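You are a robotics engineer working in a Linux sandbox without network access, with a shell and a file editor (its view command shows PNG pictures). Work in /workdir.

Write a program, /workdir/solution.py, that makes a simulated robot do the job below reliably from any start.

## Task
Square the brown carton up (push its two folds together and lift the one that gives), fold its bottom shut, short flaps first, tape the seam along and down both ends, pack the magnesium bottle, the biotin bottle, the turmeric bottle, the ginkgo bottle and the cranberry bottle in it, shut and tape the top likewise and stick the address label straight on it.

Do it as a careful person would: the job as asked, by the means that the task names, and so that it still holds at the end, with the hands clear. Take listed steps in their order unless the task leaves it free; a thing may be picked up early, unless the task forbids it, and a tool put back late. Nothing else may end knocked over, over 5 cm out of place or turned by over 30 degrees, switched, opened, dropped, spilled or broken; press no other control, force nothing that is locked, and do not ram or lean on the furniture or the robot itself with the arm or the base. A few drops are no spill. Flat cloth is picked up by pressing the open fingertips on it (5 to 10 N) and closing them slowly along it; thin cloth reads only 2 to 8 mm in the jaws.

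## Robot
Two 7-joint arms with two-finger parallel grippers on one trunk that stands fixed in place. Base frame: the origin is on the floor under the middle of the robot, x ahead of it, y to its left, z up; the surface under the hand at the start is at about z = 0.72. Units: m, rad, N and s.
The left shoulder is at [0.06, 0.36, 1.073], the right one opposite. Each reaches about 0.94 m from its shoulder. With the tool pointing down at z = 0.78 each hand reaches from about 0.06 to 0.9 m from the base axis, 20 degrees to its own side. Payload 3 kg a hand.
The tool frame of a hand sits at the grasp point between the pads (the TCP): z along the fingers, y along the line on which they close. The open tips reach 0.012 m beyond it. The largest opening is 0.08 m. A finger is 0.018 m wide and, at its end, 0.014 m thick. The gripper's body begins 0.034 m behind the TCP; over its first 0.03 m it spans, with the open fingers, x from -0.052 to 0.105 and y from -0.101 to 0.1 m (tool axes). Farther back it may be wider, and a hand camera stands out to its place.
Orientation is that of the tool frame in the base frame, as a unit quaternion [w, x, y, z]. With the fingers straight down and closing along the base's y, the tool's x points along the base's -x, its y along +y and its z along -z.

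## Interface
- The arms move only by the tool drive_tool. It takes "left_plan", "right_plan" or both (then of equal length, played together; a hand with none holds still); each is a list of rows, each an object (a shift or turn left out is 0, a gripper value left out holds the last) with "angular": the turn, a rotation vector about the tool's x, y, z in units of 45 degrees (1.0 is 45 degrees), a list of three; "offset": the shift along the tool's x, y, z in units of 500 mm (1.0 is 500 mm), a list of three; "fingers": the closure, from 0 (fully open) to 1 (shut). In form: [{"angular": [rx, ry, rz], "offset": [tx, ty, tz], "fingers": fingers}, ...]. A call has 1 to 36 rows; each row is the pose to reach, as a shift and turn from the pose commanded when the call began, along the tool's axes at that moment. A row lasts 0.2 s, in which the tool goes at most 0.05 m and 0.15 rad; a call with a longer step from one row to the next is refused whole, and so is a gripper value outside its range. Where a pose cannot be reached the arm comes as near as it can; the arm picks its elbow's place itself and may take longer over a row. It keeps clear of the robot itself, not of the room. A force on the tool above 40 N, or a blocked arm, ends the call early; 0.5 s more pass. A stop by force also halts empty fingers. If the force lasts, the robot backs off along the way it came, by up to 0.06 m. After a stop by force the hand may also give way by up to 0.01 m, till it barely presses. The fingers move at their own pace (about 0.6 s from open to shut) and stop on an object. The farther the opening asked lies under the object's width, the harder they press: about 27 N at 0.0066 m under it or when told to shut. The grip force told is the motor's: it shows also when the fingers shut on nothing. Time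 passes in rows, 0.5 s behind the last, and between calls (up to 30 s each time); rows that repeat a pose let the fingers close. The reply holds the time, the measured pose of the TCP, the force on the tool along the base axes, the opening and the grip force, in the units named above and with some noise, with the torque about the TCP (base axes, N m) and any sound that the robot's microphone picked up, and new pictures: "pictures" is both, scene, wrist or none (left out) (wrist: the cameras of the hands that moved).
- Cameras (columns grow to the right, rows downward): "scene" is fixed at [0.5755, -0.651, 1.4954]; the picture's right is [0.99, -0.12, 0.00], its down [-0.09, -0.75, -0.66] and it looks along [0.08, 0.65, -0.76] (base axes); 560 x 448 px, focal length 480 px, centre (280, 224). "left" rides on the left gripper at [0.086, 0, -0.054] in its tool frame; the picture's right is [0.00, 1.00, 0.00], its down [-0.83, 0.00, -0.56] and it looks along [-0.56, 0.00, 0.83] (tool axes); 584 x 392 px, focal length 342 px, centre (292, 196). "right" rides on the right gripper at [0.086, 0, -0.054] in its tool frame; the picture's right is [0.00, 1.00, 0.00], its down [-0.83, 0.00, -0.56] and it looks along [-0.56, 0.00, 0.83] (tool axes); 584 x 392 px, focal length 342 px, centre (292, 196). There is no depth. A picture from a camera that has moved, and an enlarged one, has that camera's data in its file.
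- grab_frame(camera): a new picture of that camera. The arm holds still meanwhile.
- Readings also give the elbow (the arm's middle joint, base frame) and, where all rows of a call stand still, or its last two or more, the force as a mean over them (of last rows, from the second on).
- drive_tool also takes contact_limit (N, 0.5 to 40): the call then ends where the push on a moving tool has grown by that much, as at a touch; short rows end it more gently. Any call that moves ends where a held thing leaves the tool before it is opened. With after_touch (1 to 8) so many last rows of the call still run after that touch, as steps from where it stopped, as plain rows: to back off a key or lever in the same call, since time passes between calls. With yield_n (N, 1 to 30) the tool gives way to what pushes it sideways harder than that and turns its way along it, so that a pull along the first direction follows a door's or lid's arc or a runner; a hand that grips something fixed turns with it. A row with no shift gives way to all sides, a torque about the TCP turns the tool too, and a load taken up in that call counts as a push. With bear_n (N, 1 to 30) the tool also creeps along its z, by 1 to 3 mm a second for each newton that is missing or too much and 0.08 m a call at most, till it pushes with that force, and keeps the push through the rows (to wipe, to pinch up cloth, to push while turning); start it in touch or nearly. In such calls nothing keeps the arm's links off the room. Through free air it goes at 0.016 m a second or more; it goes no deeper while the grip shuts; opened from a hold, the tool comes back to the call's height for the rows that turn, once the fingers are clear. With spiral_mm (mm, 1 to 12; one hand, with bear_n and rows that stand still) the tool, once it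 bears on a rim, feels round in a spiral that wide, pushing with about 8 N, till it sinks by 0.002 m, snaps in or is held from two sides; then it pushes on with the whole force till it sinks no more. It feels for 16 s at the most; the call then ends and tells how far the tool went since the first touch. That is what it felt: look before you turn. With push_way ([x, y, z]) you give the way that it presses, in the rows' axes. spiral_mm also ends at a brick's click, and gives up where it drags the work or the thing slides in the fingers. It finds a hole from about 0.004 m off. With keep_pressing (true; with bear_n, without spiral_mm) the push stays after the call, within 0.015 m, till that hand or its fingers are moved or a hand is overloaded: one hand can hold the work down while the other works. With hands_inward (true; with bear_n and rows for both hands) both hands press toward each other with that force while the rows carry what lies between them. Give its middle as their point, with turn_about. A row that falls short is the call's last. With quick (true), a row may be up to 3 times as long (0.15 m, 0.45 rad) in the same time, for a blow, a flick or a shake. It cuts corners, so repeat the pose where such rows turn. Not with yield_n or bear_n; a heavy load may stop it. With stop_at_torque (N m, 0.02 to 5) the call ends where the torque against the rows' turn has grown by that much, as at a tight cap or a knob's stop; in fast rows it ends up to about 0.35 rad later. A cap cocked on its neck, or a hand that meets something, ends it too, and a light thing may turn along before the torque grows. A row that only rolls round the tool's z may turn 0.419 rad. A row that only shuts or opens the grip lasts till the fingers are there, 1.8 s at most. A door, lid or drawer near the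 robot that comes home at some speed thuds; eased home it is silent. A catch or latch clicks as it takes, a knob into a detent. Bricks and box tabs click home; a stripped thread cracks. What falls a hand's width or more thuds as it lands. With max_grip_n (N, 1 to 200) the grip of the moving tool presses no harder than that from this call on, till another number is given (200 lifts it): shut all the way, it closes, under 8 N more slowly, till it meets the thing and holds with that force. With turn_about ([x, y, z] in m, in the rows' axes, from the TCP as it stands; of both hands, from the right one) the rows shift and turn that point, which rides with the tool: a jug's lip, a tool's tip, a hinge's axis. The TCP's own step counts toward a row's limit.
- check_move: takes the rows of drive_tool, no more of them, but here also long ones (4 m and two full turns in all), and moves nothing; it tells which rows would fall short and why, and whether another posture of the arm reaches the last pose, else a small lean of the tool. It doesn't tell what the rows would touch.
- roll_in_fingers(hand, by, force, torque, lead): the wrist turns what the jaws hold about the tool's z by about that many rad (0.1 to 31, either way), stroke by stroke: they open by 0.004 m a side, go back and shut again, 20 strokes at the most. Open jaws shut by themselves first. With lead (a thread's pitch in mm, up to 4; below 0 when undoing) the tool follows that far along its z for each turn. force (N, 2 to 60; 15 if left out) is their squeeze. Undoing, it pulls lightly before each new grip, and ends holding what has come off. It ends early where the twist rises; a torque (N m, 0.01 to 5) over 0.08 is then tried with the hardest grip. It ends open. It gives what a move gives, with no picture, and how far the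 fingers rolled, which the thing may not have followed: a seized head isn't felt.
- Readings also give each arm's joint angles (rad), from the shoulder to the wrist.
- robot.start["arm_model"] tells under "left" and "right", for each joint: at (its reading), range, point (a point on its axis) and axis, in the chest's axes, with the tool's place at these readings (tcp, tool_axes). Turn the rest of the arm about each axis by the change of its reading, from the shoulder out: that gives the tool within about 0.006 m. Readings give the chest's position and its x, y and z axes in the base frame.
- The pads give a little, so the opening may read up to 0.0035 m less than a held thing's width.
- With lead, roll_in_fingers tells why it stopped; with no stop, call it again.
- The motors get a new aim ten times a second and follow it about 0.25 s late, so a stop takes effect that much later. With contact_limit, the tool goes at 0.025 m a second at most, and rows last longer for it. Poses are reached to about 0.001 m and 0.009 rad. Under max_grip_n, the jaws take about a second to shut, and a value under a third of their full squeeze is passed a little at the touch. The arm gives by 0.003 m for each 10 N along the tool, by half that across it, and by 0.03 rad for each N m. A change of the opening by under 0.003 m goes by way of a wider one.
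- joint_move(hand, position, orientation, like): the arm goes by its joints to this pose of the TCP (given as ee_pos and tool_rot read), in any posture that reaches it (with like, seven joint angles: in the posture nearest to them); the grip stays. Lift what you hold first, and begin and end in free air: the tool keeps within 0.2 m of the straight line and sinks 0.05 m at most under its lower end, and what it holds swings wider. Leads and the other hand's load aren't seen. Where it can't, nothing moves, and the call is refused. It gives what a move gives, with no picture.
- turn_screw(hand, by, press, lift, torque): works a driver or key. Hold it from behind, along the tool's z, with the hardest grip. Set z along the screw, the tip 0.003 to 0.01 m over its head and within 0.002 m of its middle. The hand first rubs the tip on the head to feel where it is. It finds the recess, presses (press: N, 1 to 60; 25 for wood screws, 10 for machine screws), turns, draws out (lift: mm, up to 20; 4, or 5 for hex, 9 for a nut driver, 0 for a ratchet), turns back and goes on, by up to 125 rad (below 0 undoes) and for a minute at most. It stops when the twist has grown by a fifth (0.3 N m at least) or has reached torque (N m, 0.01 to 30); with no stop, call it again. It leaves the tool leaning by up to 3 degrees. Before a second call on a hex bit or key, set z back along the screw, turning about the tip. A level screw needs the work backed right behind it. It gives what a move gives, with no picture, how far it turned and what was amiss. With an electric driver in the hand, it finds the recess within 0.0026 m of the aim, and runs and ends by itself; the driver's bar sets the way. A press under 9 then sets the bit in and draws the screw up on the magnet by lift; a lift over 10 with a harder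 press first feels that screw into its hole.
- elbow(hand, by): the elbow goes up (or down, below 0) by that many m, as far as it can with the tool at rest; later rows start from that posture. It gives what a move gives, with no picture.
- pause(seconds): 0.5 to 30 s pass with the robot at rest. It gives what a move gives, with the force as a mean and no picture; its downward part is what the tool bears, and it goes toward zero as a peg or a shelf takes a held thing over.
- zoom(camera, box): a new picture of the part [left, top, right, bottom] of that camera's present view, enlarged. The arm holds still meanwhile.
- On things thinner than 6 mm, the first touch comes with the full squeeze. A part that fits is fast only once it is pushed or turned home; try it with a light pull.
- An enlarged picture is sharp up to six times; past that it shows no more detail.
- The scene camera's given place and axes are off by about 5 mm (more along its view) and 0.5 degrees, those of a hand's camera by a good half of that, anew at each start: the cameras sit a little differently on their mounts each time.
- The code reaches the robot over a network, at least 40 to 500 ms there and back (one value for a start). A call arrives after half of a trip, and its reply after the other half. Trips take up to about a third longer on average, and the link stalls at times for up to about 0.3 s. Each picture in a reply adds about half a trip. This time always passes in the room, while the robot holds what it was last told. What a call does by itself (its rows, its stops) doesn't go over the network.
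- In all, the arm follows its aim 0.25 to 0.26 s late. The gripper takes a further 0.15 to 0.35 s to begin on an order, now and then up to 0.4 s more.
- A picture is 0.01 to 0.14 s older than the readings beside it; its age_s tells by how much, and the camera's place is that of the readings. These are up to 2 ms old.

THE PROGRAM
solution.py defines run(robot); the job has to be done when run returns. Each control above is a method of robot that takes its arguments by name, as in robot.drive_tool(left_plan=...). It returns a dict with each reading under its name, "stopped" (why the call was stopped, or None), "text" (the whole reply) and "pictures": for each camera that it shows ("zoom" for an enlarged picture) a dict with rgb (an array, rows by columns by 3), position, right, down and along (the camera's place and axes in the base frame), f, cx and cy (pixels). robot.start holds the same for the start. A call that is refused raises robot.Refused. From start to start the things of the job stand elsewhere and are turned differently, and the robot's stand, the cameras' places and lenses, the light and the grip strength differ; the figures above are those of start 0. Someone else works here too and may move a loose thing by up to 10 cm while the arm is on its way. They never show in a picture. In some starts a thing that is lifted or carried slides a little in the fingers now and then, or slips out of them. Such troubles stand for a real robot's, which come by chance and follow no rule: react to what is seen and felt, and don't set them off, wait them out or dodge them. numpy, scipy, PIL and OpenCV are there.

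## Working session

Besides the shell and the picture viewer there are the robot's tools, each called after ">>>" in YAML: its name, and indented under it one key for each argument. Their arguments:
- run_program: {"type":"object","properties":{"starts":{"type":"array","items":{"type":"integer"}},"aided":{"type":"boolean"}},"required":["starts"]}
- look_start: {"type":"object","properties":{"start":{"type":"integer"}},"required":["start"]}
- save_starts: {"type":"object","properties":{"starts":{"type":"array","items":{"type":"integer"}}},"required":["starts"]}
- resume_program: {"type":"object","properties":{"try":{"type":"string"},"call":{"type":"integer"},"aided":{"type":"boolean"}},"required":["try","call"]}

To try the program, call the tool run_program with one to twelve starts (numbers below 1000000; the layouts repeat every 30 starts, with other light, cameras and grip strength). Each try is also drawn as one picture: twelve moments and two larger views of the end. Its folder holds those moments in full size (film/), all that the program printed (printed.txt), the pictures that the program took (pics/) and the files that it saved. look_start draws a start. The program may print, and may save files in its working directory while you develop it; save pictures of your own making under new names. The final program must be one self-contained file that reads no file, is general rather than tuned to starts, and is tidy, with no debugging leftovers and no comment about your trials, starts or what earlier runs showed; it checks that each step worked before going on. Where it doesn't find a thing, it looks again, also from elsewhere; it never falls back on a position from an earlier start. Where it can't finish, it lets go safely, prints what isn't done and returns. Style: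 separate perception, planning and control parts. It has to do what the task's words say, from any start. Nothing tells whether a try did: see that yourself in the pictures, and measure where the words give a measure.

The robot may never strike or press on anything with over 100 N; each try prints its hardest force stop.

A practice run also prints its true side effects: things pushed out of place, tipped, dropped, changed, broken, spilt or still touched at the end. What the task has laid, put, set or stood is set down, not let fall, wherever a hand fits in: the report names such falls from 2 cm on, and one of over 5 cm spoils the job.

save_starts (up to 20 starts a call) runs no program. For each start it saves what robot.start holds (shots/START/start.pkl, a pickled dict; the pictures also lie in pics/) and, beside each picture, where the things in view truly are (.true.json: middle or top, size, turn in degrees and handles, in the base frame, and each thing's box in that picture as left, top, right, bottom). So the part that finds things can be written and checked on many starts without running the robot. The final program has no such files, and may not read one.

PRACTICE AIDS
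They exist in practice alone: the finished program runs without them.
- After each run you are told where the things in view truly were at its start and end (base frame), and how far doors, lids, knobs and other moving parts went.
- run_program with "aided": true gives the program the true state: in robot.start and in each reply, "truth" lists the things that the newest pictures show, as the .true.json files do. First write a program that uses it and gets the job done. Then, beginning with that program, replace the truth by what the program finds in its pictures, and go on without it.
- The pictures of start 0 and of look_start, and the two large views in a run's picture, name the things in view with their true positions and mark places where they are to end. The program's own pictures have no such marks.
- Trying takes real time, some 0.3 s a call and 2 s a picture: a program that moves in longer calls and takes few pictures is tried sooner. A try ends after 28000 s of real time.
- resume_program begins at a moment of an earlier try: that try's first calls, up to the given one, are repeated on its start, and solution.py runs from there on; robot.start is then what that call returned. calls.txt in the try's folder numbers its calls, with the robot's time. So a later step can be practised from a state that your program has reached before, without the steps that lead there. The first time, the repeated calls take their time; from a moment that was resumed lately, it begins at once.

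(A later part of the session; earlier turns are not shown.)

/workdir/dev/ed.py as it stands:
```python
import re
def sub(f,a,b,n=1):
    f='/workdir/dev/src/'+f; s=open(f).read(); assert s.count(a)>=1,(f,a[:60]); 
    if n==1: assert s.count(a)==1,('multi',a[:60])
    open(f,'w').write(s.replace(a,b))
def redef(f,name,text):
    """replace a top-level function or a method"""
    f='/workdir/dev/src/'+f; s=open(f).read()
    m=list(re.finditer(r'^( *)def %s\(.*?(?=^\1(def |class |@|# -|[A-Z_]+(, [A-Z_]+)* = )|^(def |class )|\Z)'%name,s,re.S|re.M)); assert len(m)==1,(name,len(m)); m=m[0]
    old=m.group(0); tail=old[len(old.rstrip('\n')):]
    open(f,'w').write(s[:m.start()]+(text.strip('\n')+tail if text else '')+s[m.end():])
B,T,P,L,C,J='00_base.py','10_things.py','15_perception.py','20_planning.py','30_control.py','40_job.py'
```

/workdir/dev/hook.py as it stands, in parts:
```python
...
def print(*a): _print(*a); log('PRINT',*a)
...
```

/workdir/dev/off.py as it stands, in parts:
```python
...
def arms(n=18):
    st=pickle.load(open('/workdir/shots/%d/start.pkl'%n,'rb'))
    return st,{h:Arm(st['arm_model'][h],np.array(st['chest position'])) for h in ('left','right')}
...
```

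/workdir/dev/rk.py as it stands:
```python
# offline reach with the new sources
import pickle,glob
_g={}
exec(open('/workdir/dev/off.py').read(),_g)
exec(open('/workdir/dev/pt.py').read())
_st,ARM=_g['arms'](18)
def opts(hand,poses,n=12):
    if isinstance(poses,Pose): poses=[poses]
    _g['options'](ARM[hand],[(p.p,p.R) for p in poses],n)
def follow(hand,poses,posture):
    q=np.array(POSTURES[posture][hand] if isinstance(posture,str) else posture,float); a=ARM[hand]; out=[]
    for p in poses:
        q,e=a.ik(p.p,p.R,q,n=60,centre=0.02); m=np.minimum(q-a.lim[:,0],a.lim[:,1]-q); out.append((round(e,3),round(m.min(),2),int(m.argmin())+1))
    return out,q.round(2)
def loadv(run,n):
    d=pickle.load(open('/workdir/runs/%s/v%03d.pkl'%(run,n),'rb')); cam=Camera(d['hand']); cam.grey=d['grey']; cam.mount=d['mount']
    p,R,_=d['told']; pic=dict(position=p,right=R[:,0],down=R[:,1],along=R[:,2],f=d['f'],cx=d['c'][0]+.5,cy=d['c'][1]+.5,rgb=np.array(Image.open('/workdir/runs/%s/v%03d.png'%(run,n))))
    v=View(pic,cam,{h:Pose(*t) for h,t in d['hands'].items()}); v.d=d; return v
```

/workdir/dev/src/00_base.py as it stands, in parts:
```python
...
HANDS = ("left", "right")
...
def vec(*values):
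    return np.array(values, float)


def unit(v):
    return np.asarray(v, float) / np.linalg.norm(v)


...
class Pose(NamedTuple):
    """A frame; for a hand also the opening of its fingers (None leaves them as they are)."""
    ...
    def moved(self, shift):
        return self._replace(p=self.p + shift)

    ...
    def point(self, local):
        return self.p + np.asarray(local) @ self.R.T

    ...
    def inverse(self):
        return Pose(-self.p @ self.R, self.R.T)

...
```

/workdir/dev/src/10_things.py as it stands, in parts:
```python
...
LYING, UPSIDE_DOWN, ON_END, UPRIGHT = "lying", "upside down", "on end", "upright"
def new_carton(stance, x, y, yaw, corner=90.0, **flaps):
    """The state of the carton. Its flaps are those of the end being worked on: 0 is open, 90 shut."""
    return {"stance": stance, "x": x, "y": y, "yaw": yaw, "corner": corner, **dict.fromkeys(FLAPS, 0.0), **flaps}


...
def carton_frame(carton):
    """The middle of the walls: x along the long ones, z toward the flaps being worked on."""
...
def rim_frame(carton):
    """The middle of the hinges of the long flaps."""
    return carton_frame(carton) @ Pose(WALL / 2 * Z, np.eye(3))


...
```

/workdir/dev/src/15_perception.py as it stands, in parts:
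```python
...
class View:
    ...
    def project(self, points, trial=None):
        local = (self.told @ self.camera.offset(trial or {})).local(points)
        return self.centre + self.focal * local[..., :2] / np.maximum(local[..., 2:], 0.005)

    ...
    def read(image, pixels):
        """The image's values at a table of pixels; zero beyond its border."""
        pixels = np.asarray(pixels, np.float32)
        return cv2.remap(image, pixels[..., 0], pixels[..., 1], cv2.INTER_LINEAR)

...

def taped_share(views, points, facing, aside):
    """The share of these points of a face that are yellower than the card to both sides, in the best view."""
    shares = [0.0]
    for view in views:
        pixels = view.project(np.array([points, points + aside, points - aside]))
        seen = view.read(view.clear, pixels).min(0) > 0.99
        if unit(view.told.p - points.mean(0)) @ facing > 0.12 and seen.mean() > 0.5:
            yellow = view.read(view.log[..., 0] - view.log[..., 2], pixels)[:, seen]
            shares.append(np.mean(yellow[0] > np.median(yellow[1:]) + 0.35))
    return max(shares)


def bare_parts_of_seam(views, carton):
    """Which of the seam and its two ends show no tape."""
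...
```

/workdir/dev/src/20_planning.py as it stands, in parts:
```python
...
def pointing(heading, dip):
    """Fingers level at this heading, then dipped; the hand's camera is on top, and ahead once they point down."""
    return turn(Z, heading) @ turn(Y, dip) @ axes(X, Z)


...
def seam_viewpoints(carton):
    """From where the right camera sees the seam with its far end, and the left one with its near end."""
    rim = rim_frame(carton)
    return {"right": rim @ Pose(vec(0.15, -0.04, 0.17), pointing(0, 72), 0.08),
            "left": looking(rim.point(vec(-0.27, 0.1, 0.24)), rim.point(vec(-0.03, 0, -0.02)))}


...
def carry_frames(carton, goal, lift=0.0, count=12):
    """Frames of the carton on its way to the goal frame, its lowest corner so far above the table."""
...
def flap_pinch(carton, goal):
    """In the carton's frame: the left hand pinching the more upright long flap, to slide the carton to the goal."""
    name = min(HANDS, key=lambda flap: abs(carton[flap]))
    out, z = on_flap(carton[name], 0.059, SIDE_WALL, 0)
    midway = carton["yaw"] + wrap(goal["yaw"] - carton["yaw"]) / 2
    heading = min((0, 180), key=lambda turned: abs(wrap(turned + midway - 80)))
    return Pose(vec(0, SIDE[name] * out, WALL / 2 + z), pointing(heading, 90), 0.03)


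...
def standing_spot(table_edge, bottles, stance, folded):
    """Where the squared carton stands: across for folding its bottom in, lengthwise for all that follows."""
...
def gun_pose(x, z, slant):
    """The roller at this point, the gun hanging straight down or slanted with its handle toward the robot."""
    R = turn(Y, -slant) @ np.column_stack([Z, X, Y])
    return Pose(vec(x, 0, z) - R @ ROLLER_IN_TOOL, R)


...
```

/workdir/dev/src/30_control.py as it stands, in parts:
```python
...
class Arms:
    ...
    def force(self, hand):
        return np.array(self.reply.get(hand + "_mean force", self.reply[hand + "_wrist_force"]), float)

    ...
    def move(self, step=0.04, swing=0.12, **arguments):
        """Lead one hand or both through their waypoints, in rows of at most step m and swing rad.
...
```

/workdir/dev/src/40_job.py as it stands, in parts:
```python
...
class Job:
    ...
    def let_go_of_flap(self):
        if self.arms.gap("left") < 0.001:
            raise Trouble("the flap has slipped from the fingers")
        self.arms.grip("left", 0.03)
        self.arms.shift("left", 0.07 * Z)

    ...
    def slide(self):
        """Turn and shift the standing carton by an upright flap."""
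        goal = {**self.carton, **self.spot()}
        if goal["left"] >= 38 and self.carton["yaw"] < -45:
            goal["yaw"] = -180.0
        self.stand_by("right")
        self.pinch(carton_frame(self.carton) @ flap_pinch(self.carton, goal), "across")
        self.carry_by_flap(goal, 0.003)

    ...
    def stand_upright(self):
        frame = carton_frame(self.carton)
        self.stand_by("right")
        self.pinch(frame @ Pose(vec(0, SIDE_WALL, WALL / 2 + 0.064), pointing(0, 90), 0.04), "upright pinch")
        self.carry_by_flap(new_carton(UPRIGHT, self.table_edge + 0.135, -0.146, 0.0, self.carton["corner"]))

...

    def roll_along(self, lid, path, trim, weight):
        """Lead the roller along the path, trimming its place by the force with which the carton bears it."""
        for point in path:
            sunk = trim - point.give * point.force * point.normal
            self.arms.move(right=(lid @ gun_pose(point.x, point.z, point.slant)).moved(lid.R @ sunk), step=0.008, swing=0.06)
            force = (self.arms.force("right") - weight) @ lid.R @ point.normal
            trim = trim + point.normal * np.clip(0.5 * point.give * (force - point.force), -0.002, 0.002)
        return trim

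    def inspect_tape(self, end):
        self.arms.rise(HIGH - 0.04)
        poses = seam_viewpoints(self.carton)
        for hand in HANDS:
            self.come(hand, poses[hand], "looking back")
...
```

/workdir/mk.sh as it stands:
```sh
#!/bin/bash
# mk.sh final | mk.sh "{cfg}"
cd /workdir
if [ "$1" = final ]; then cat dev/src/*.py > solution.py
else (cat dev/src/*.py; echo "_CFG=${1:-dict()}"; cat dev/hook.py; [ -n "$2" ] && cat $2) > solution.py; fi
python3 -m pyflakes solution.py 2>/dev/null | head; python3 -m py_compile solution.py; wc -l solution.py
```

View /workdir/viz/a.png

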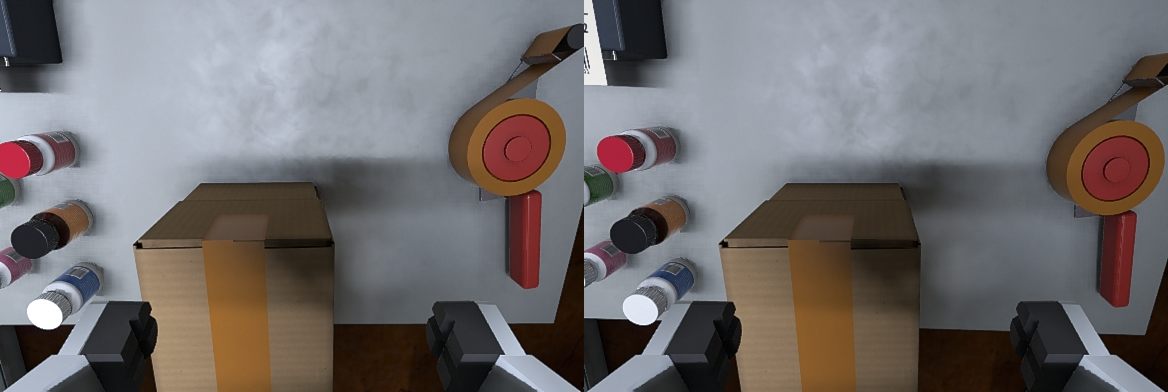

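```bash
cd /workdir; cat > /tmp/b.py <<'E'
exec(open('/workdir/dev/rk.py').read())
for n in (251,252,329,560):
    v=loadv('059_start18',n); c=v.d['carton']; rim=rim_frame(c)
    for x in (0.11,-0.11):
      for z in (-0.012,-0.03):
        print(n,x,z,*[v.read(v.log,v.project(rim.point(vec(x,y,z)))[None,None])[0,0].round(2) for y in (-0.05,-0.01,0.01,0.05)])
E
python3 /tmp/b.py; grep -n "roll_along\|tape:14" runs/059_start18/trace.txt | sed -n '20,48p' | sed 's/q\[[^]]*\]//g' | cut -c1-120
```

```text
251 0.11 -0.012 [3.75 3.6  3.32] [4.41 4.05 3.34] [4.6  4.24 3.5 ] [4.76 4.61 4.41]
251 0.11 -0.03 [4.24 4.08 3.84] [4.62 4.25 3.48] [4.69 4.32 3.56] [4.85 4.69 4.48]
251 -0.11 -0.012 [3.68 3.58 3.28] [3.69 3.34 2.16] [3.74 3.35 2.2 ] [3.7  3.62 3.32]
251 -0.11 -0.03 [3.66 3.55 3.26] [3.71 3.34 2.14] [3.73 3.36 2.2 ] [3.67 3.58 3.28]
252 0.11 -0.012 [4.22 4.04 3.74] [4.51 4.31 4.12] [4.56 4.35 4.2 ] [4.4  4.23 3.96]
252 0.11 -0.03 [4.22 4.04 3.73] [4.54 4.33 4.16] [4.58 4.39 4.22] [4.38 4.21 3.95]
252 -0.11 -0.012 [0. 0. 0.] [0. 0. 0.] [0. 0. 0.] [0. 0. 0.]
252 -0.11 -0.03 [0. 0. 0.] [0. 0. 0.] [0. 0. 0.] [0. 0. 0.]
329 0.11 -0.012 [4.1  3.92 3.62] [4.4  4.19 4.  ] [4.45 4.24 4.07] [4.28 4.11 3.85]
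329 0.11 -0.03 [4.09 3.91 3.61] [4.43 4.22 4.04] [4.46 4.27 4.11] [4.25 4.08 3.8 ]
329 -0.11 -0.012 [0. 0. 0.] [0. 0. 0.] [0. 0. 0.] [0. 0. 0.]
329 -0.11 -0.03 [0. 0. 0.] [0. 0. 0.] [0. 0. 0.] [0. 0. 0.]
560 0.11 -0.012 [4.08 3.9  3.59] [4.38 4.17 4.  ] [4.42 4.22 4.05] [4.27 4.1  3.84]
560 0.11 -0.03 [4.07 3.89 3.58] [4.4  4.2  4.03] [4.44 4.24 4.09] [4.25 4.08 3.82]
560 -0.11 -0.012 [0. 0. 0.] [0. 0. 0.] [0. 0. 0.] [0. 0. 0.]
560 -0.11 -0.03 [0. 0. 0.] [0. 0. 0.] [0. 0. 0.] [0. 0. 0.]
41:292 566 drive roll_along:1472 R [ 0.761 -0.121  1.107] F[0.7 0.6 3.1] g0.0217  | heard: rip
42:293 568 drive roll_along:1472 R [ 0.746 -0.122  1.107] F[ 0.8  0.3 -0.7] g0.0217  | 
43:294 569 drive roll_along:1472 R [ 0.731 -0.122  1.107] F[ 0.   0.4 -1.3] g0.0217  | heard: rip
44:295 574 drive tape:1457 L [ 0.653 -0.051  0.922] F[-3.9  0.9 15.6] g0.0798  | 
45:296 577 drive tape:1459 L [ 0.653 -0.051  0.921] F[-2.   0.9 20.5] g0.0798  | 
46:297 578 drive roll_along:1472 R [ 0.731 -0.122  1.107] F[ 0.1 -1.1  0.6] g0.0217  | 
47:298 580 drive roll_along:1472 R [ 0.68  -0.121  1.11 ] F[0.4 1.3 6.3] g0.0217  | heard: rip
48:299 582 drive roll_along:1472 R [ 0.633 -0.123  1.108] F[0.4 1.2 3.6] g0.0217  | heard: rip
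49:300 584 drive roll_along:1472 R [ 0.584 -0.124  1.101] F[0.4 0.8 2.2] g0.0217  | heard: rip
50:301 586 drive roll_along:1472 R [ 0.538 -0.125  1.088] F[1.2 0.7 2.7] g0.0217  | heard: rip
51:302 588 drive roll_along:1472 R [ 0.493 -0.126  1.071] F[ 1.  -0.6  2.1] g0.0217  | heard: rip
52:303 590 drive roll_along:1472 R [ 0.45  -0.126  1.049] F[0.3 0.  3.4] g0.0217  | heard: rip
53:304 592 drive roll_along:1472 R [ 0.413 -0.126  1.024] F[-0.2 -0.5  3.4] g0.0217  | heard: rip
54:305 594 drive roll_along:1472 R [ 0.387 -0.126  1.012] F[ 0.7 -0.2  3.3] g0.0217  | heard: rip
55:306 595 drive roll_along:1472 R [ 0.38  -0.126  1.013] F[-3.6  0.   1.1] g0.0217  | 
56:307 596 drive roll_along:1472 R [ 0.377 -0.127  1.013] F[ 0.4 -0.4 -4. ] g0.0217  | 
57:308 597 drive roll_along:1472 R [ 0.373 -0.127  1.01 ] F[ 0.  -0.9 -4.6] g0.0217  | 
58:309 598 drive roll_along:1472 R [ 0.371 -0.128  1.006] F[-0.3 -0.1 -4.8] g0.0217  | 
59:310 599 drive roll_along:1472 R [ 0.371 -0.127  1.   ] F[-3.6  0.3 -4.2] g0.0217  | 
60:311 600 drive roll_along:1472 R [ 0.37  -0.128  0.995] F[-2.2  0.5 -4. ] g0.0217  | 
61:312 601 drive roll_along:1472 R [ 0.371 -0.128  0.984] F[-3.5  0.  -4.6] g0.0217  | heard: rip
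62:313 602 drive roll_along:1472 R [ 0.372 -0.127  0.974] F[-3.9 -0.6 -4.3] g0.0217  | 
63:314 604 drive roll_along:1472 R [ 0.371 -0.126  0.964] F[-3.1 -0.6 -3.6] g0.0217  | heard: rip
64:315 605 drive roll_along:1472 R [ 0.372 -0.126  0.954] F[-5.   0.  -3.2] g0.0217  | 
65:316 611 drive tape:1462 R [ 0.37  -0.125  1.179] F[-0.1 -0.9 -4.5] g0.0217  | heard: snap
66:317 612 drive tape:1464 L [ 0.652 -0.002  0.992] F[-0.1  0.1 -0.2] g0.0798  | 
72:323 626 drive inspect_tape:1478 L [ 0.653 -0.003  1.071] F[-0.8 -1.1  0.5] g0.0798  R [ 0.736 -0.449  1.081] F[-0.6 -
94:351 683 drive tape:1447 R [ 0.811 -0.282  1.174] F[-0.3 -0.8 -4.1] g0.0219  | 
95:352 684 drive tape:1447 R [ 0.82  -0.272  1.175] F[-0.6  0.8 -4.4] g0.0219  | 
```

```bash
cd /workdir; cat > /tmp/a.py <<'E'
exec(open('/workdir/dev/ed.py').read())
redef(P,'taped_share','''
def taped_share(views, points, facing, aside):
    """The share of these points of a face that look unlike the card to both sides, in the best view."""
    shares = [0.0]
    for view in views:
        pixels = view.project(np.array([points, points + aside, points - aside]))
        seen = view.read(view.clear, pixels).min(0) > 0.99
        if unit(view.told.p - points.mean(0)) @ facing > 0.2 and seen.mean() > 0.5:
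            colours = view.read(view.log, pixels)[:, seen]
            shares.append(np.mean(np.linalg.norm(colours[0] - colours[1:].mean(0), axis=1) > 0.13))
    return max(shares)
''')
sub(L,'Pose(vec(0.15, -0.04, 0.17), pointing(0, 72), 0.08)','Pose(vec(0.17, -0.04, 0.12), pointing(0, 72), 0.08)')
redef(J,'roll_along','''
    def roll_along(self, lid, path, trim, weight):
        """Lead the roller along the path, trimming its place by the force with which the carton bears it."""
        for point in path:
            for _ in range(4):
                sunk = trim - point.give * point.force * point.normal
                self.arms.move(right=(lid @ gun_pose(point.x, point.z, point.slant)).moved(lid.R @ sunk), step=0.008, swing=0.06)
                excess = (self.arms.force("right") - weight) @ lid.R @ point.normal - point.force
                trim = trim + point.normal * np.clip(0.5 * point.give * excess, -0.002, 0.002)
                if excess > -2:
                    break
        return trim
''')
E
python3 /tmp/a.py; cat > /tmp/b.py <<'E'
exec(open('/workdir/dev/rk.py').read())
for n in (251,328,559):
    v=[loadv('059_start18',n),loadv('059_start18',n+1)]; print(bare_parts_of_seam(v,v[0].d['carton']),bare_parts_of_seam(v,{**v[0].d['carton'],'y':v[0].d['carton']['y']-0.045}))
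E
python3 /tmp/b.py
./mk.sh "dict(maxtries=1,maxtrouble=0,state='/workdir/runs/058_start18/state180.pkl',n=245,pre='s.carton.update(dict.fromkeys(FLAPS,90.0)); s.inspect_tape(\"bottom\")')"
```

```text
[] []
[] []
[] []
1746 solution.py
```

>>> resume_program:
  try: "058_start18"
  call: 245
  aided: true

```text
start 18: the program ran to its end; ended at 580 s after 49 calls; force stops 0; side effects: none; picture: runs/060_start18/film.png
truly, at the start (base frame, m): brown carton middle [0.735, -0.06, 0.722], turned -90.0 degrees; magnesium bottle middle [0.625, 0.125, 0.764], turned -80.0 degrees; brown carton inside top [0.685, -0.06, 0.798], turned -90.0 degrees; biotin bottle middle [0.655, 0.21, 0.758], turned -105.0 degrees; turmeric bottle middle [0.715, 0.125, 0.763], turned -65.0 degrees; ginkgo bottle middle [0.755, 0.21, 0.761], turned -90.0 degrees; cranberry bottle middle [0.805, 0.125, 0.762], turned -98.0 degrees; address label middle [0.93, 0.165, 0.795], turned -90.0 degrees; brown carton back bottom flap middle [0.641, -0.21, 0.731], turned to 0.0 degrees (shut 90.0, open 0.0); brown carton front bottom flap middle [0.641, -0.06, 0.722], turned to 0.0 degrees (shut 90.0, open 0.0); brown carton left bottom flap middle [0.645, -0.03, 0.728], turned to 0.0 degrees (shut 90.0, open 0.0); brown carton back wall middle [0.735, -0.21, 0.731], turned to 178.0 degrees (shut 90.0, open 0.0); brown carton right wall middle [0.735, -0.24, 0.724], turned to 2.0 degrees (shut 90.0, open 0.0); brown carton left wall middle [0.735, -0.03, 0.728], turned to 2.0 degrees (shut 90.0, open 0.0); display hook middle [0.721, 0.363, 0.755], turned -90.0 degrees; stand post middle [0.815, 0.375, 0.809], turned -90.0 degrees
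truly, at the end (base frame, m): brown carton middle [0.676, -0.071, 0.777], turned 0.0 degrees; magnesium bottle middle [0.625, 0.125, 0.764], turned -80.0 degrees; biotin bottle middle [0.655, 0.21, 0.758], turned -105.0 degrees; turmeric bottle middle [0.715, 0.125, 0.763], turned -65.0 degrees; ginkgo bottle middle [0.755, 0.21, 0.761], turned -90.0 degrees; cranberry bottle middle [0.805, 0.125, 0.762], turned -98.0 degrees; address label middle [0.93, 0.165, 0.795], turned -90.0 degrees; brown carton left top flap middle [0.571, -0.148, 0.867], turned to 0.2 degrees (shut 90.0, open 0.0); brown carton front top flap middle [0.676, -0.07, 0.871], turned to -0.7 degrees (shut 90.0, open 0.0); brown carton back top flap middle [0.679, -0.224, 0.871], turned to 0.7 degrees (shut 90.0, open 0.0); brown carton left wall middle [0.571, -0.148, 0.777], turned to 89.3 degrees (shut 90.0, open 0.0); brown carton back wall middle [0.679, -0.224, 0.777], turned to 90.7 degrees (shut 90.0, open 0.0); brown carton right top flap middle [0.784, -0.147, 0.867], turned to -0.0 degrees (shut 90.0, open 0.0); brown carton left bottom flap middle [0.609, -0.148, 0.726], turned to 89.9 degrees (shut 90.0, open 0.0); brown carton front bottom flap middle [0.676, -0.109, 0.722], turned to 90.2 degrees (shut 90.0, open 0.0); brown carton back bottom flap middle [0.679, -0.186, 0.722], turned to 90.0 degrees (shut 90.0, open 0.0)
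truly, parts that move: brown carton back bottom flap turns from 90 (shut) to 0 (open) degrees: 0 at the start, 0 to 90.2 on the way, 90 at the end; brown carton front bottom flap turns from 90 (shut) to 0 (open) degrees: 0 at the start, 0 to 90.3 on the way, 90.2 at the end; brown carton left bottom flap turns from 90 (shut) to 0 (open) degrees: 0 at the start, 0 to 90 on the way, 89.9 at the end; brown carton back wall turns from 90 (shut) to 0 (open) degrees: 178 at the start, 90.7 to 178 on the way, 90.7 at the end; brown carton right wall turns from 90 (shut) to 0 (open) degrees: 2 at the start, 2 to 89.3 on the way, 89.3 at the end; brown carton left wall turns from 90 (shut) to 0 (open) degrees: 2 at the start, 2 to 89.3 on the way, 89.3 at the end; brown carton right bottom flap turns from 90 (shut) to 0 (open) degrees: 90 at the start, 89.9 to 90 on the way, 89.9 at the end; brown carton front top flap turns from 90 (shut) to 0 (open) degrees: 1.9 at the start, -0.7 to 1.9 on the way, -0.7 at the end
Trying again: it found no way there; nothing moved
```

```bash
cd /workdir; python3 - <<'E'
exec(open('/workdir/dev/ed.py').read())
sub(P,'np.linalg.norm(colours[0] - colours[1:].mean(0), axis=1) > 0.13','np.linalg.norm(colours[0] - colours[1:], axis=2).min(0) > 0.12')
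E
python3 /tmp/b.py; cd runs/060_start18;  cut -c1-200 log.txt; tail -32 trace.txt | cut -c1-230
```

```text
[] []
[] []
[] []
  see 252 upside down x=0.655 y=-0.120 yaw=1 corner=89 right=89 far=90 left=89 near=90 sup 0.94 err [ 3. -1.  0.] 0 bbf=90 bw=91 fbf=90 lbf=90 lw=89 rbf=90 rw=89
  see 258 upside down x=0.653 y=-0.118 yaw=1 corner=90 right=85 far=90 left=85 near=90 sup 0.80 err [0. 1. 0.] -0 bbf=90 bw=91 fbf=90 lbf=90 lw=89 rbf=90 rw=89
STEP tip_over call 258 t=507 wall 25
  see 274 on end x=0.688 y=-0.180 yaw=0 corner=91 right=0 far=0 left=0 near=0 sup 0.90 err [-1. -0. -1.] 0 bbf=90 bw=91 fbf=90 rbf=90 rw=89
STEP stand_upright call 274 t=543 wall 64
  see 288 upright x=0.677 y=-0.148 yaw=0 corner=91 right=-0 far=-0 left=-1 near=-0 sup 0.94 err [-1. -0.  0.] 0 bbf=90 bw=91 fbf=90 lbf=90 lw=89
STEP slide call 288 t=573 wall 99
REFUSED come:1184 it found no way there; nothing moved
PRINT Trying again: it found no way there; nothing moved
  see 293 upright x=0.677 y=-0.148 yaw=0 corner=91 right=0 far=0 left=-1 near=0 sup 0.96 err [-1. -0.  0.] 0 bbf=90 bw=91 fbf=90 lbf=90 lw=89
STEP slide call 293 t=579 wall 108
STOPPED by dev
END t=579 calls 293 wall 108
254 502 drive come:1185 L [0.502 0.034 1.15 ] F[ 1.1 -0.5  0.1] g0.0798 q[ 0.6 -0.1 -0.   2.1  0.   1.1 -0.2] | 
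255 505 joint come:1184 R [ 0.501 -0.275  1.149] F[ 0.2 -0.9  0.1] g0.0799 q[ 0.1 -0.4  0.   2.3  0.1  1.1 -0.7] | 
256 507 drive come:1185 R [ 0.502 -0.274  1.149] F[-0.5  0.3  0. ] g0.0799 q[ 0.1 -0.4  0.   2.3  0.1  1.1 -0.7] | 
259 511 joint come:1184 L [0.596 0.003 1.079] F[ 0.1  0.  -0.1] g0.0798 q[-0.4  0.2  0.8  2.1  1.7  0.9  0.1] | 
260 513 drive come:1185 L [0.594 0.003 0.926] F[-0.8 -0.5  0.5] g0.0401 q[-0.3  0.6  0.7  2.1  1.7  0.9 -0.3] | 
261 516 joint come:1184 R [ 0.6   -0.241  1.08 ] F[ 0.6 -0.4  0.7] g0.0799 q[-0.9  0.2  0.7  2.2  1.4  1.4  0.1] | 
262 517 drive come:1185 R [ 0.601 -0.242  0.923] F[-0.2 -0.1 -0.3] g0.0396 q[-0.7  0.6  0.6  2.2  1.3  1.2 -0.1] | 
263 518 drive tip_over:1378 L [ 0.594 -0.011  0.877] F[0.2 0.7 0.7] g0.0401 q[-0.2  0.7  0.7  2.   1.8  0.9 -0.4] R [ 0.6   -0.225  0.874] F[ 0.2 -0.7  0.1] g0.0396 q[-0.7  0.7  0.6  2.1  1.3  1.1 -0.2] | 
264 520 drive tip_over:1380 L [ 0.597 -0.027  0.876] F[-0.7  7.5  1.1] g0.0401 q[-0.2  0.8  0.7  2.   1.8  0.8 -0.3] R [ 0.6   -0.211  0.875] F[ 0.3 -7.8 -0.7] g0.0396 q[-0.7  0.7  0.6  2.1  1.3  1.1 -0.2] | 
265 521 drive tip_over:1380 L [ 0.597 -0.027  0.876] F[-0.3 11.4  2. ] g0.0401 q[-0.2  0.8  0.7  2.   1.8  0.8 -0.4] R [ 0.6   -0.211  0.875] F[ -0.5 -10.3   0.9] g0.0396 q[-0.7  0.7  0.6  2.1  1.3  1.1 -0.2] | 
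266 527 drive tip_over:1387 L [ 0.716 -0.088  0.897] F[ 0.3 10.4 -1.2] g0.0401 q[0.1 1.1 0.5 1.2 1.2 1.1 1.8] R [ 0.714 -0.273  0.895] F[ -0.7 -10.2   1.1] g0.0400 q[-0.5  1.   0.4  1.4  1.   1.5  1.7] | 
267 530 drive tip_over:1388 L [ 0.715 -0.063  0.885] F[ 1.1 -0.9 -0.2] g0.0401 q[0.  1.1 0.5 1.3 1.2 1.1 1.8] R [ 0.714 -0.297  0.884] F[-0.1  0.7  0.2] g0.0401 q[-0.5  1.   0.4  1.4  0.9  1.6  1.7] | 
268 531 drive look:1150 L [ 0.713 -0.061  1.081] F[ 0.4 -0.1 -1.2] g0.0401 q[-0.   0.8  0.5  1.4  1.2  1.1  2. ] R [ 0.716 -0.297  1.079] F[ 1.1 -0.2 -1. ] g0.0401 q[-0.6  0.7  0.5  1.5  1.   1.7  1.9] | 
269 535 joint come:1184 L [ 0.537 -0.027  1.112] F[-0.2 -0.1  0.7] g0.0401 q[ 0.   0.1  0.7  1.9 -0.1  1.  -0.1] | 
270 536 drive come:1185 L [ 0.536 -0.026  1.112] F[-0.4 -0.2 -0.4] g0.0803 q[ 0.   0.1  0.7  1.9 -0.   1.  -0.1] | 
271 541 joint come:1184 R [ 0.537 -0.333  1.111] F[ 0.3  0.3 -0.6] g0.0401 q[ 0.1 -0.3 -0.1  2.3  0.1  1.  -0.8] | 
272 543 drive come:1185 R [ 0.537 -0.333  1.112] F[-0.4  0.3 -0.1] g0.0800 q[ 0.1 -0.3 -0.1  2.3  0.1  1.  -0.8] | 
275 546 drive come:1185 R [ 0.494 -0.477  1.139] F[-0.3  0.4 -0.7] g0.0800 q[ 0.1 -0.4 -0.4  2.3  0.2  1.1 -1.4] | 
276 549 joint come:1184 L [ 0.518 -0.104  1.08 ] F[-0.3  0.9  0.6] g0.0803 q[ 0.5  0.3  0.6  2.1 -2.   1.3 -0.8] | 
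277 552 drive come:1185 L [ 0.516 -0.107  0.828] F[-0.3 -0.2 -0.3] g0.0397 q[ 0.7  0.8  0.4  2.  -2.2  1.6 -0.5] | 
278 553 drive pinch:1225 L [ 0.566 -0.105  0.829] F[-0.4 -0.5  0.1] g0.0397 q[ 0.6  0.9  0.4  1.9 -2.3  1.5 -0.5] | 
279 554 drive pinch:1226 L [ 0.566 -0.105  0.829] F[ 0.6 -0.1 -0.7] g0.0032 q[ 0.6  0.9  0.4  1.9 -2.3  1.5 -0.5] | 
280 560 drive carry_by_flap:1239 L [ 0.676 -0.07   0.9  ] F[0.8 1.2 6.3] g0.0032 q[ 0.1  1.   0.8  1.2 -0.7  1.2 -2.2] | 
281 562 drive let_go_of_flap:1232 L [ 0.676 -0.07   0.9  ] F[-0.1  0.3  0.4] g0.0300 q[ 0.1  1.   0.8  1.2 -0.7  1.2 -2.2] | 
282 564 drive let_go_of_flap:1233 L [ 0.674 -0.068  0.967] F[-0.1  0.4  0.3] g0.0300 q[ 0.1  0.9  0.8  1.2 -0.7  1.3 -2.2] | 
283 565 drive look:1150 L [ 0.675 -0.069  1.081] F[-0.3 -0.1 -0.1] g0.0300 q[ 0.2  0.9  0.9  1.  -0.6  1.5 -2.3] | 
284 569 joint come:1184 L [0.521 0.01  1.105] F[-1.1 -0.1 -0.9] g0.0300 q[ 0.2  0.   0.4  2.   0.   1.  -0.1] | 
285 571 drive come:1185 L [0.521 0.009 1.106] F[-0.2  0.1 -0.5] g0.0803 q[ 0.2  0.   0.4  2.   0.   1.  -0.1] | 
286 573 drive come:1185 R [ 0.522 -0.302  1.107] F[-0.2 -0.7  0.5] g0.0800 q[ 0.1 -0.3 -0.   2.3  0.1  1.1 -0.7] | 
289 576 drive come:1185 R [ 0.491 -0.446  1.131] F[-0.4  0.1  0.4] g0.0800 q[ 0.1 -0.4 -0.3  2.4  0.1  1.1 -1.3] | 
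290 577 drive come:1185 L [0.522 0.008 1.106] F[0.  0.3 0.2] g0.0803 q[ 0.2  0.   0.4  2.   0.   1.  -0.1] | 
291 579 drive come:1185 R [ 0.521 -0.304  1.107] F[-0.2 -0.1  0.5] g0.0800 q[ 0.1 -0.3 -0.   2.3  0.1  1.  -0.7] | 
```

```bash
cd /workdir; cat > /tmp/a.py <<'E'
exec(open('/workdir/dev/ed.py').read())
sub(L,'name = min(HANDS, key=lambda flap: abs(carton[flap]))','name = "left" if abs(carton["left"]) < abs(carton["right"]) + 10 else "right"')
redef(J,'carry_by_flap','''
    def carry_by_flap(self, *stations):
        """Bring the pinched carton into one stance and place after the other, and let go of it."""
        grip = carton_frame(self.carton).inverse() @ self.arms.aim["left"]
        for start, goal in zip((self.carton, *stations), stations):
            self.expected.insert(0, goal)
            frames = carry_frames(start, carton_frame(goal), 0.003 * (start["stance"] == goal["stance"]))
            self.arms.move(left=[frame @ grip for frame in frames], step=0.02)
        self.let_go_of_flap()
''')
sub(J,'self.carry_by_flap(goal, 0.003)','self.carry_by_flap(goal)')
sub(J,'''        self.carry_by_flap(new_carton(UPRIGHT, self.table_edge + 0.135, -0.146, 0.0, self.carton["corner"]))''',
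'''        upright = new_carton(UPRIGHT, self.table_edge + 0.135, -0.146, 0.0, self.carton["corner"])
        self.carry_by_flap(upright, {**upright, **standing_spot(self.table_edge, self.bottles, UPRIGHT, False)})''')
E
python3 /tmp/a.py
./mk.sh "dict(maxtries=1,maxtrouble=0,state='/workdir/runs/060_start18/state274.pkl')"
```

```text
1749 solution.py
```

>>> resume_program:
  try: "060_start18"
  call: 274
  aided: true

```text
start 18: the program ran to its end; ended at 981 s after 223 calls; force stops 0; side effects: none; picture: runs/061_start18/film.png
truly, at the start (base frame, m): brown carton middle [0.735, -0.06, 0.722], turned -90.0 degrees; magnesium bottle middle [0.625, 0.125, 0.764], turned -80.0 degrees; brown carton inside top [0.685, -0.06, 0.798], turned -90.0 degrees; biotin bottle middle [0.655, 0.21, 0.758], turned -105.0 degrees; turmeric bottle middle [0.715, 0.125, 0.763], turned -65.0 degrees; ginkgo bottle middle [0.755, 0.21, 0.761], turned -90.0 degrees; cranberry bottle middle [0.805, 0.125, 0.762], turned -98.0 degrees; address label middle [0.93, 0.165, 0.795], turned -90.0 degrees; brown carton back bottom flap middle [0.641, -0.21, 0.731], turned to 0.0 degrees (shut 90.0, open 0.0); brown carton front bottom flap middle [0.641, -0.06, 0.722], turned to 0.0 degrees (shut 90.0, open 0.0); brown carton left bottom flap middle [0.645, -0.03, 0.728], turned to 0.0 degrees (shut 90.0, open 0.0); brown carton back wall middle [0.735, -0.21, 0.731], turned to 178.0 degrees (shut 90.0, open 0.0); brown carton right wall middle [0.735, -0.24, 0.724], turned to 2.0 degrees (shut 90.0, open 0.0); brown carton left wall middle [0.735, -0.03, 0.728], turned to 2.0 degrees (shut 90.0, open 0.0); display hook middle [0.721, 0.363, 0.755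], turned -90.0 degrees; stand post middle [0.815, 0.375, 0.809], turned -90.0 degrees
truly, at the end (base frame, m): brown carton middle [0.625, -0.042, 0.777], turned 1.0 degrees; address label middle [0.93, 0.165, 0.795], turned -90.0 degrees; brown carton left top flap middle [0.559, -0.12, 0.829], turned to 90.0 degrees (shut 90.0, open 0.0); brown carton back top flap middle [0.629, -0.157, 0.833], turned to 90.1 degrees (shut 90.0, open 0.0); brown carton front top flap middle [0.626, -0.08, 0.833], turned to 90.3 degrees (shut 90.0, open 0.0); brown carton left wall middle [0.521, -0.121, 0.777], turned to 89.3 degrees (shut 90.0, open 0.0); brown carton back wall middle [0.63, -0.196, 0.777], turned to 90.7 degrees (shut 90.0, open 0.0); brown carton right top flap middle [0.696, -0.118, 0.829], turned to 90.0 degrees (shut 90.0, open 0.0); brown carton right wall middle [0.734, -0.117, 0.777], turned to 89.3 degrees (shut 90.0, open 0.0)
truly, parts that move: brown carton back bottom flap turns from 90 (shut) to 0 (open) degrees: 0 at the start, 0 to 90.2 on the way, 90 at the end; brown carton front bottom flap turns from 90 (shut) to 0 (open) degrees: 0 at the start, 0 to 90.3 on the way, 90 at the end; brown carton left bottom flap turns from 90 (shut) to 0 (open) degrees: 0 at the start, 0 to 90 on the way, 89.7 at the end; brown carton back wall turns from 90 (shut) to 0 (open) degrees: 178 at the start, 90.7 to 178 on the way, 90.7 at the end; brown carton right wall turns from 90 (shut) to 0 (open) degrees: 2 at the start, 2 to 89.3 on the way, 89.3 at the end; brown carton left wall turns from 90 (shut) to 0 (open) degrees: 2 at the start, 2 to 89.3 on the way, 89.3 at the end; brown carton right bottom flap turns from 90 (shut) to 0 (open) degrees: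 90 at the start, 89.7 to 90 on the way, 89.7 at the end; brown carton front top flap turns from 90 (shut) to 0 (open) degrees: 1.9 at the start, -159.5 to 90.3 on the way, 90.3 at the end
Trying again: it found no way there; nothing moved
```

```bash
cd /workdir/runs/061_start18;  cut -c1-200 log.txt; tail -14 trace.txt | cut -c1-200
```

```text
  see 278 on end x=0.688 y=-0.180 yaw=1 corner=91 right=0 far=0 left=0 near=0 sup 0.91 err [-1. -0. -1.] 1 bbf=90 bw=91 fbf=90 rbf=90 rw=89
STEP stand_upright call 278 t=546 wall 6
  see 293 upright x=0.625 y=-0.124 yaw=0 corner=90 right=1 far=-2 left=-0 near=4 sup 0.83 err [-1. -1.  0.] 0 bbf=90 bw=91 fbf=90 lbf=90 lw=89
STEP spread_flaps call 293 t=580 wall 56
  see 303 upright x=0.628 y=-0.124 yaw=-0 corner=91 right=-85 far=1 left=-86 near=3 sup 0.91 err [-0. -0.  0.] -0 btf=-87 bw=91 fbf=90 ftf=-87 lbf=90 lw=89
STEP pack call 303 t=608 wall 96
  find_bottle 306 magnesium bottle x=0.626 y=0.124 yaw=0 err [ 1. -1.]
  see 313 upright x=0.628 y=-0.124 yaw=-0 corner=91 right=-87 far=0 left=-86 near=-0 sup 0.95 err [-0. -0.  0.] -0 bw=91 fbf=90 ftf=-87 lbf=90 lw=89 rbf=90 rw=89
  find_bottle 320 biotin bottle x=0.656 y=0.210 yaw=0 err [ 1. -0.]
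  see 327 upright x=0.628 y=-0.124 yaw=0 corner=91 right=-87 far=0 left=-86 near=-1 sup 0.93 err [ 0. -0.  0.] 0 bw=91 fbf=90 ftf=-87 lbf=90 lw=89 rbf=90 rw=89
  find_bottle 334 turmeric bottle x=0.716 y=0.125 yaw=0 err [ 1. -0.]
  see 341 upright x=0.629 y=-0.125 yaw=-0 corner=91 right=-88 far=-1 left=-86 near=-1 sup 0.90 err [ 0. -0.  0.] -0 bw=91 fbf=90 ftf=-87 lbf=90 lw=89 rbf=90 rw=89
  find_bottle 348 ginkgo bottle x=0.756 y=0.210 yaw=0 err [1. 0.]
  see 355 upright x=0.629 y=-0.121 yaw=0 corner=90 right=-87 far=-0 left=-86 near=-1 sup 0.95 err [-0. -1.  0.] 0 bw=91 fbf=90 ftf=-87 lbf=90 lw=89 rbf=90 rw=89
  find_bottle 362 cranberry bottle x=0.806 y=0.125 yaw=0 err [ 1. -0.]
  see 369 upright x=0.628 y=-0.121 yaw=1 corner=92 right=-90 far=-1 left=-88 near=-1 sup 0.91 err [1. 4. 0.] -1 bw=91 fbf=90 ftf=-87 lbf=90 lw=89 rbf=90 rw=89
  see 379 upright x=0.626 y=-0.122 yaw=0 corner=91 right=-85 far=0 left=-86 near=-1 sup 0.92 err [-1.  0.  0.] -1 bbf=90 btf=-86 bw=91 fbf=90 ftf=-87 lbf=90 lw=89
STEP shut_top call 379 t=753 wall 304
  see 404 upright x=0.627 y=-0.121 yaw=0 corner=91 right=90 far=90 left=90 near=90 sup 0.97 err [-0.  1.  0.] -1 bbf=90 btf=90 bw=91 fbf=90 ftf=90 lbf=90 ltf=90 lw=89 rtf=90
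  find_gun 407 red tape gun x=0.777 y=-0.425 yaw=10 
  roll 5 6 6 6 5 5 4 4 4 5 4 6 7 7 8 8 [-1.6  0.8 -0.8]
  TEXT 469 roll_along:1476 heard: snap, rip
  roll 8 6 9 6 6 8 7 7 7 6 4 4 3 6 4 5 5 6 5 [ 4.9  0.8 -8. ]
  TEXT 470 tape:1465 heard: snap
  see 483 upright x=0.630 y=-0.120 yaw=1 corner=90 right=93 far=90 left=90 near=90 sup 0.90 err [ 3. -1.  0.] 0 bbf=90 btf=90 bw=91 ftf=90 ltf=90 lw=89 rbf=90 rtf=90 rw=89
  see 489 upright x=0.627 y=-0.119 yaw=1 corner=91 right=92 far=90 left=83 near=90 sup 0.92 err [-1. -1.  0.] -0 bbf=90 btf=90 bw=91 fbf=90 ftf=90 lbf=90 ltf=90 lw=89 rtf=90
STEP stick_label call 489 t=970 wall 683
  find_label 491 address label x=0.877 y=0.095 yaw=1 z=0.834 err [-53. -70.]
REFUSED come:1184 it found no way there; nothing moved
PRINT Trying again: it found no way there; nothing moved
  see 496 upright x=0.627 y=-0.119 yaw=1 corner=92 right=87 far=90 left=82 near=90 sup 0.93 err [-1. -1.  0.] -0 bbf=90 btf=90 bw=91 fbf=90 ftf=90 lbf=90 ltf=90 lw=89 rtf=90
STEP stick_label call 496 t=980 wall 695
STOPPED by dev
END t=980 calls 496 wall 695
476 948 drive put_gun:1427 R [ 0.734 -0.453  0.851] F[ 0.3 -1.3 -0.3] g0.0501 q[ 0.   0.7 -0.2  1.7  0.1  0.8 -0.4] | 
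477 950 drive inspect_tape:1484 L [ 0.628 -0.007  1.071] F[ 0.8 -0.4 -0.2] g0.0799 q[0.1 0.3 0.3 1.9 1.3 0.9 1.1] R [ 0.737 -0.452  1.079] F[ 0.3 -0.1 -0.9] g0.0501 q[ 0.   0.4 -0.2  1.5  0.1  1.3 -0.
478 953 joint come:1184 L [ 0.444 -0.058  1.08 ] F[-0.9 -0.6  0. ] g0.0799 q[ 0.5 -0.   0.4  2.1 -0.1  0.9  0.5] | 
479 954 drive come:1185 L [ 0.444 -0.058  1.038] F[ 0.2 -0.7  0.6] g0.0799 q[ 0.5  0.   0.4  2.2 -0.1  0.8  0.5] | 
480 958 joint come:1184 R [ 0.797 -0.16   1.08 ] F[ 0.4  0.  -0.3] g0.0501 q[-0.1  0.6  0.5  1.4 -0.4  1.  -2.6] | 
481 960 drive come:1185 R [ 0.798 -0.16   0.953] F[-0.1  1.2  0.4] g0.0797 q[-0.1  0.7  0.4  1.5 -0.5  0.7 -2.6] | 
484 963 drive look:1150 L [ 0.444 -0.058  1.079] F[ 0.   0.7 -0.2] g0.0799 q[ 0.5 -0.   0.4  2.1 -0.1  0.9  0.5] R [ 0.797 -0.16   1.081] F[-1.7  0.5 -0.1] g0.0797 q[-0.1  0.6  0.5  1.4 -0.4  1.  -2.7
485 965 drive come:1185 L [0.473 0.036 1.105] F[0.5 0.4 0.4] g0.0799 q[ 0.4 -0.2  0.2  2.2  0.1  1.  -0.2] | 
486 969 joint come:1184 R [ 0.473 -0.276  1.105] F[-0.1  0.6  0.3] g0.0797 q[ 0.1 -0.5  0.   2.5  0.1  1.1 -0.7] | 
487 970 drive come:1185 R [ 0.474 -0.276  1.105] F[-0.5 -0.1  0.7] g0.0797 q[ 0.1 -0.5  0.   2.5  0.1  1.1 -0.7] | 
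490 973 drive come:1185 R [ 0.482 -0.411  1.129] F[ 0.8 -0.4  1. ] g0.0797 q[ 0.1 -0.5 -0.3  2.4  0.1  1.1 -1.3] | 
492 976 drive come:1185 L [0.482 0.173 1.126] F[ 0.4  0.1 -0.2] g0.0799 q[ 0.4 -0.4 -0.   2.4  0.2  1.  -0.8] | 
493 978 drive come:1185 L [0.471 0.035 1.105] F[-0.3 -0.3 -0.4] g0.0799 q[ 0.4 -0.2  0.2  2.2  0.1  1.  -0.2] | 
494 980 drive come:1185 R [ 0.471 -0.275  1.104] F[-0.3 -0.2 -0.2] g0.0797 q[ 0.1 -0.5  0.   2.5  0.1  1.  -0.6] | 
```

```bash
cd /workdir; python3 mont.py 061_start18 2 v482 v483 v369 v379 2>&1 | tail -1; cat mont.py | head -20; awk '$1>=452 && $1<=470' runs/061_start18/trace.txt | sed 's/q\[[^]]*\]//g' | cut -c1-120
```

```text
ValueError: invalid literal for int() with base 10: '061_start18'
import sys,glob,os
from PIL import Image, ImageDraw
# usage: mont.py rundir cols [scale=] names...   (name~ = rotate 180)
d=sys.argv[1]
if not os.path.isdir(d): d=sorted(glob.glob('runs/%03d_*'%int(d)))[0] if d!='L' else sorted(glob.glob('runs/*'))[-1]
cols=int(sys.argv[2]); sc=1.0; ns=[]
for a in sys.argv[3:]:
    if a.startswith('s='): sc=float(a[2:])
    else:
        r=a.endswith('~'); a=a.rstrip('~')
        fs=sorted(glob.glob(os.path.join(d,a+'.png')))
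        ns+=[(f,r) for f in fs]
ims=[]
for f,r in ns:
    im=Image.open(f).convert('RGB')
    if r: im=im.rotate(180)
    if sc!=1: im=im.resize((int(im.width*sc),int(im.height*sc)),Image.LANCZOS)
    ImageDraw.Draw(im).text((3,3),os.path.basename(f)[:-4],fill='yellow'); ims.append(im)
w=max(i.width for i in ims); h=max(i.height for i in ims)
M=Image.new('RGB',(w*min(cols,len(ims)),h*((len(ims)+cols-1)//cols)))
452 908 drive roll_along:1476 R [ 0.352 -0.125  0.937] F[-4.3 -0.3  0.7] g0.0219  | 
453 910 drive roll_along:1476 R [ 0.349 -0.125  0.936] F[ 0.2 -0.8 -5.2] g0.0219  | 
454 910 drive roll_along:1476 R [ 0.349 -0.125  0.935] F[-1.2  0.5 -2.4] g0.0219  | 
455 911 drive roll_along:1476 R [ 0.349 -0.125  0.934] F[-2.3 -0.3 -0.7] g0.0219  | 
456 912 drive roll_along:1476 R [ 0.345 -0.125  0.931] F[ 0.3 -0.8 -4.1] g0.0219  | 
457 913 drive roll_along:1476 R [ 0.345 -0.125  0.931] F[-2.9  0.4 -1.4] g0.0219  | 
458 914 drive roll_along:1476 R [ 0.344 -0.124  0.926] F[-0.1 -0.6 -4.4] g0.0219  | 
459 915 drive roll_along:1476 R [ 0.343 -0.124  0.926] F[-0.4 -0.1 -3.4] g0.0219  | 
460 917 drive roll_along:1476 R [ 0.344 -0.125  0.926] F[-1.2 -0.4 -5.3] g0.0219  | 
461 918 drive roll_along:1476 R [ 0.345 -0.124  0.926] F[-3.   0.  -3.8] g0.0219  | heard: rip
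462 919 drive roll_along:1476 R [ 0.345 -0.125  0.922] F[-3.1  0.9 -4.6] g0.0219  | 
463 920 drive roll_along:1476 R [ 0.345 -0.125  0.921] F[-5.6 -1.1 -3.1] g0.0219  | 
464 921 drive roll_along:1476 R [ 0.345 -0.124  0.916] F[-4.   0.7 -3.3] g0.0219  | 
465 922 drive roll_along:1476 R [ 0.345 -0.124  0.906] F[-2.4 -0.5 -3.4] g0.0219  | heard: rip
466 923 drive roll_along:1476 R [ 0.345 -0.124  0.906] F[-5.5 -0.4 -3.9] g0.0219  | 
467 924 drive roll_along:1476 R [ 0.346 -0.124  0.896] F[-4.9  0.5 -3.7] g0.0219  | 
468 926 drive roll_along:1476 R [ 0.346 -0.125  0.886] F[-5.6 -0.5 -4. ] g0.0219  | heard: rip
469 927 drive roll_along:1476 R [ 0.346 -0.124  0.875] F[-5.3 -0.3 -4.1] g0.0219  | heard: snap, rip
470 933 drive tape:1465 R [ 0.343 -0.125  1.104] F[ 0.4  0.4 -3.4] g0.0219  | heard: snap
```

```bash
cd /workdir; python3 mont.py 61 2 v482 v483 v369 v379 2>&1 | tail -1
```

```text
runs/061_start18 (1168, 784)
```

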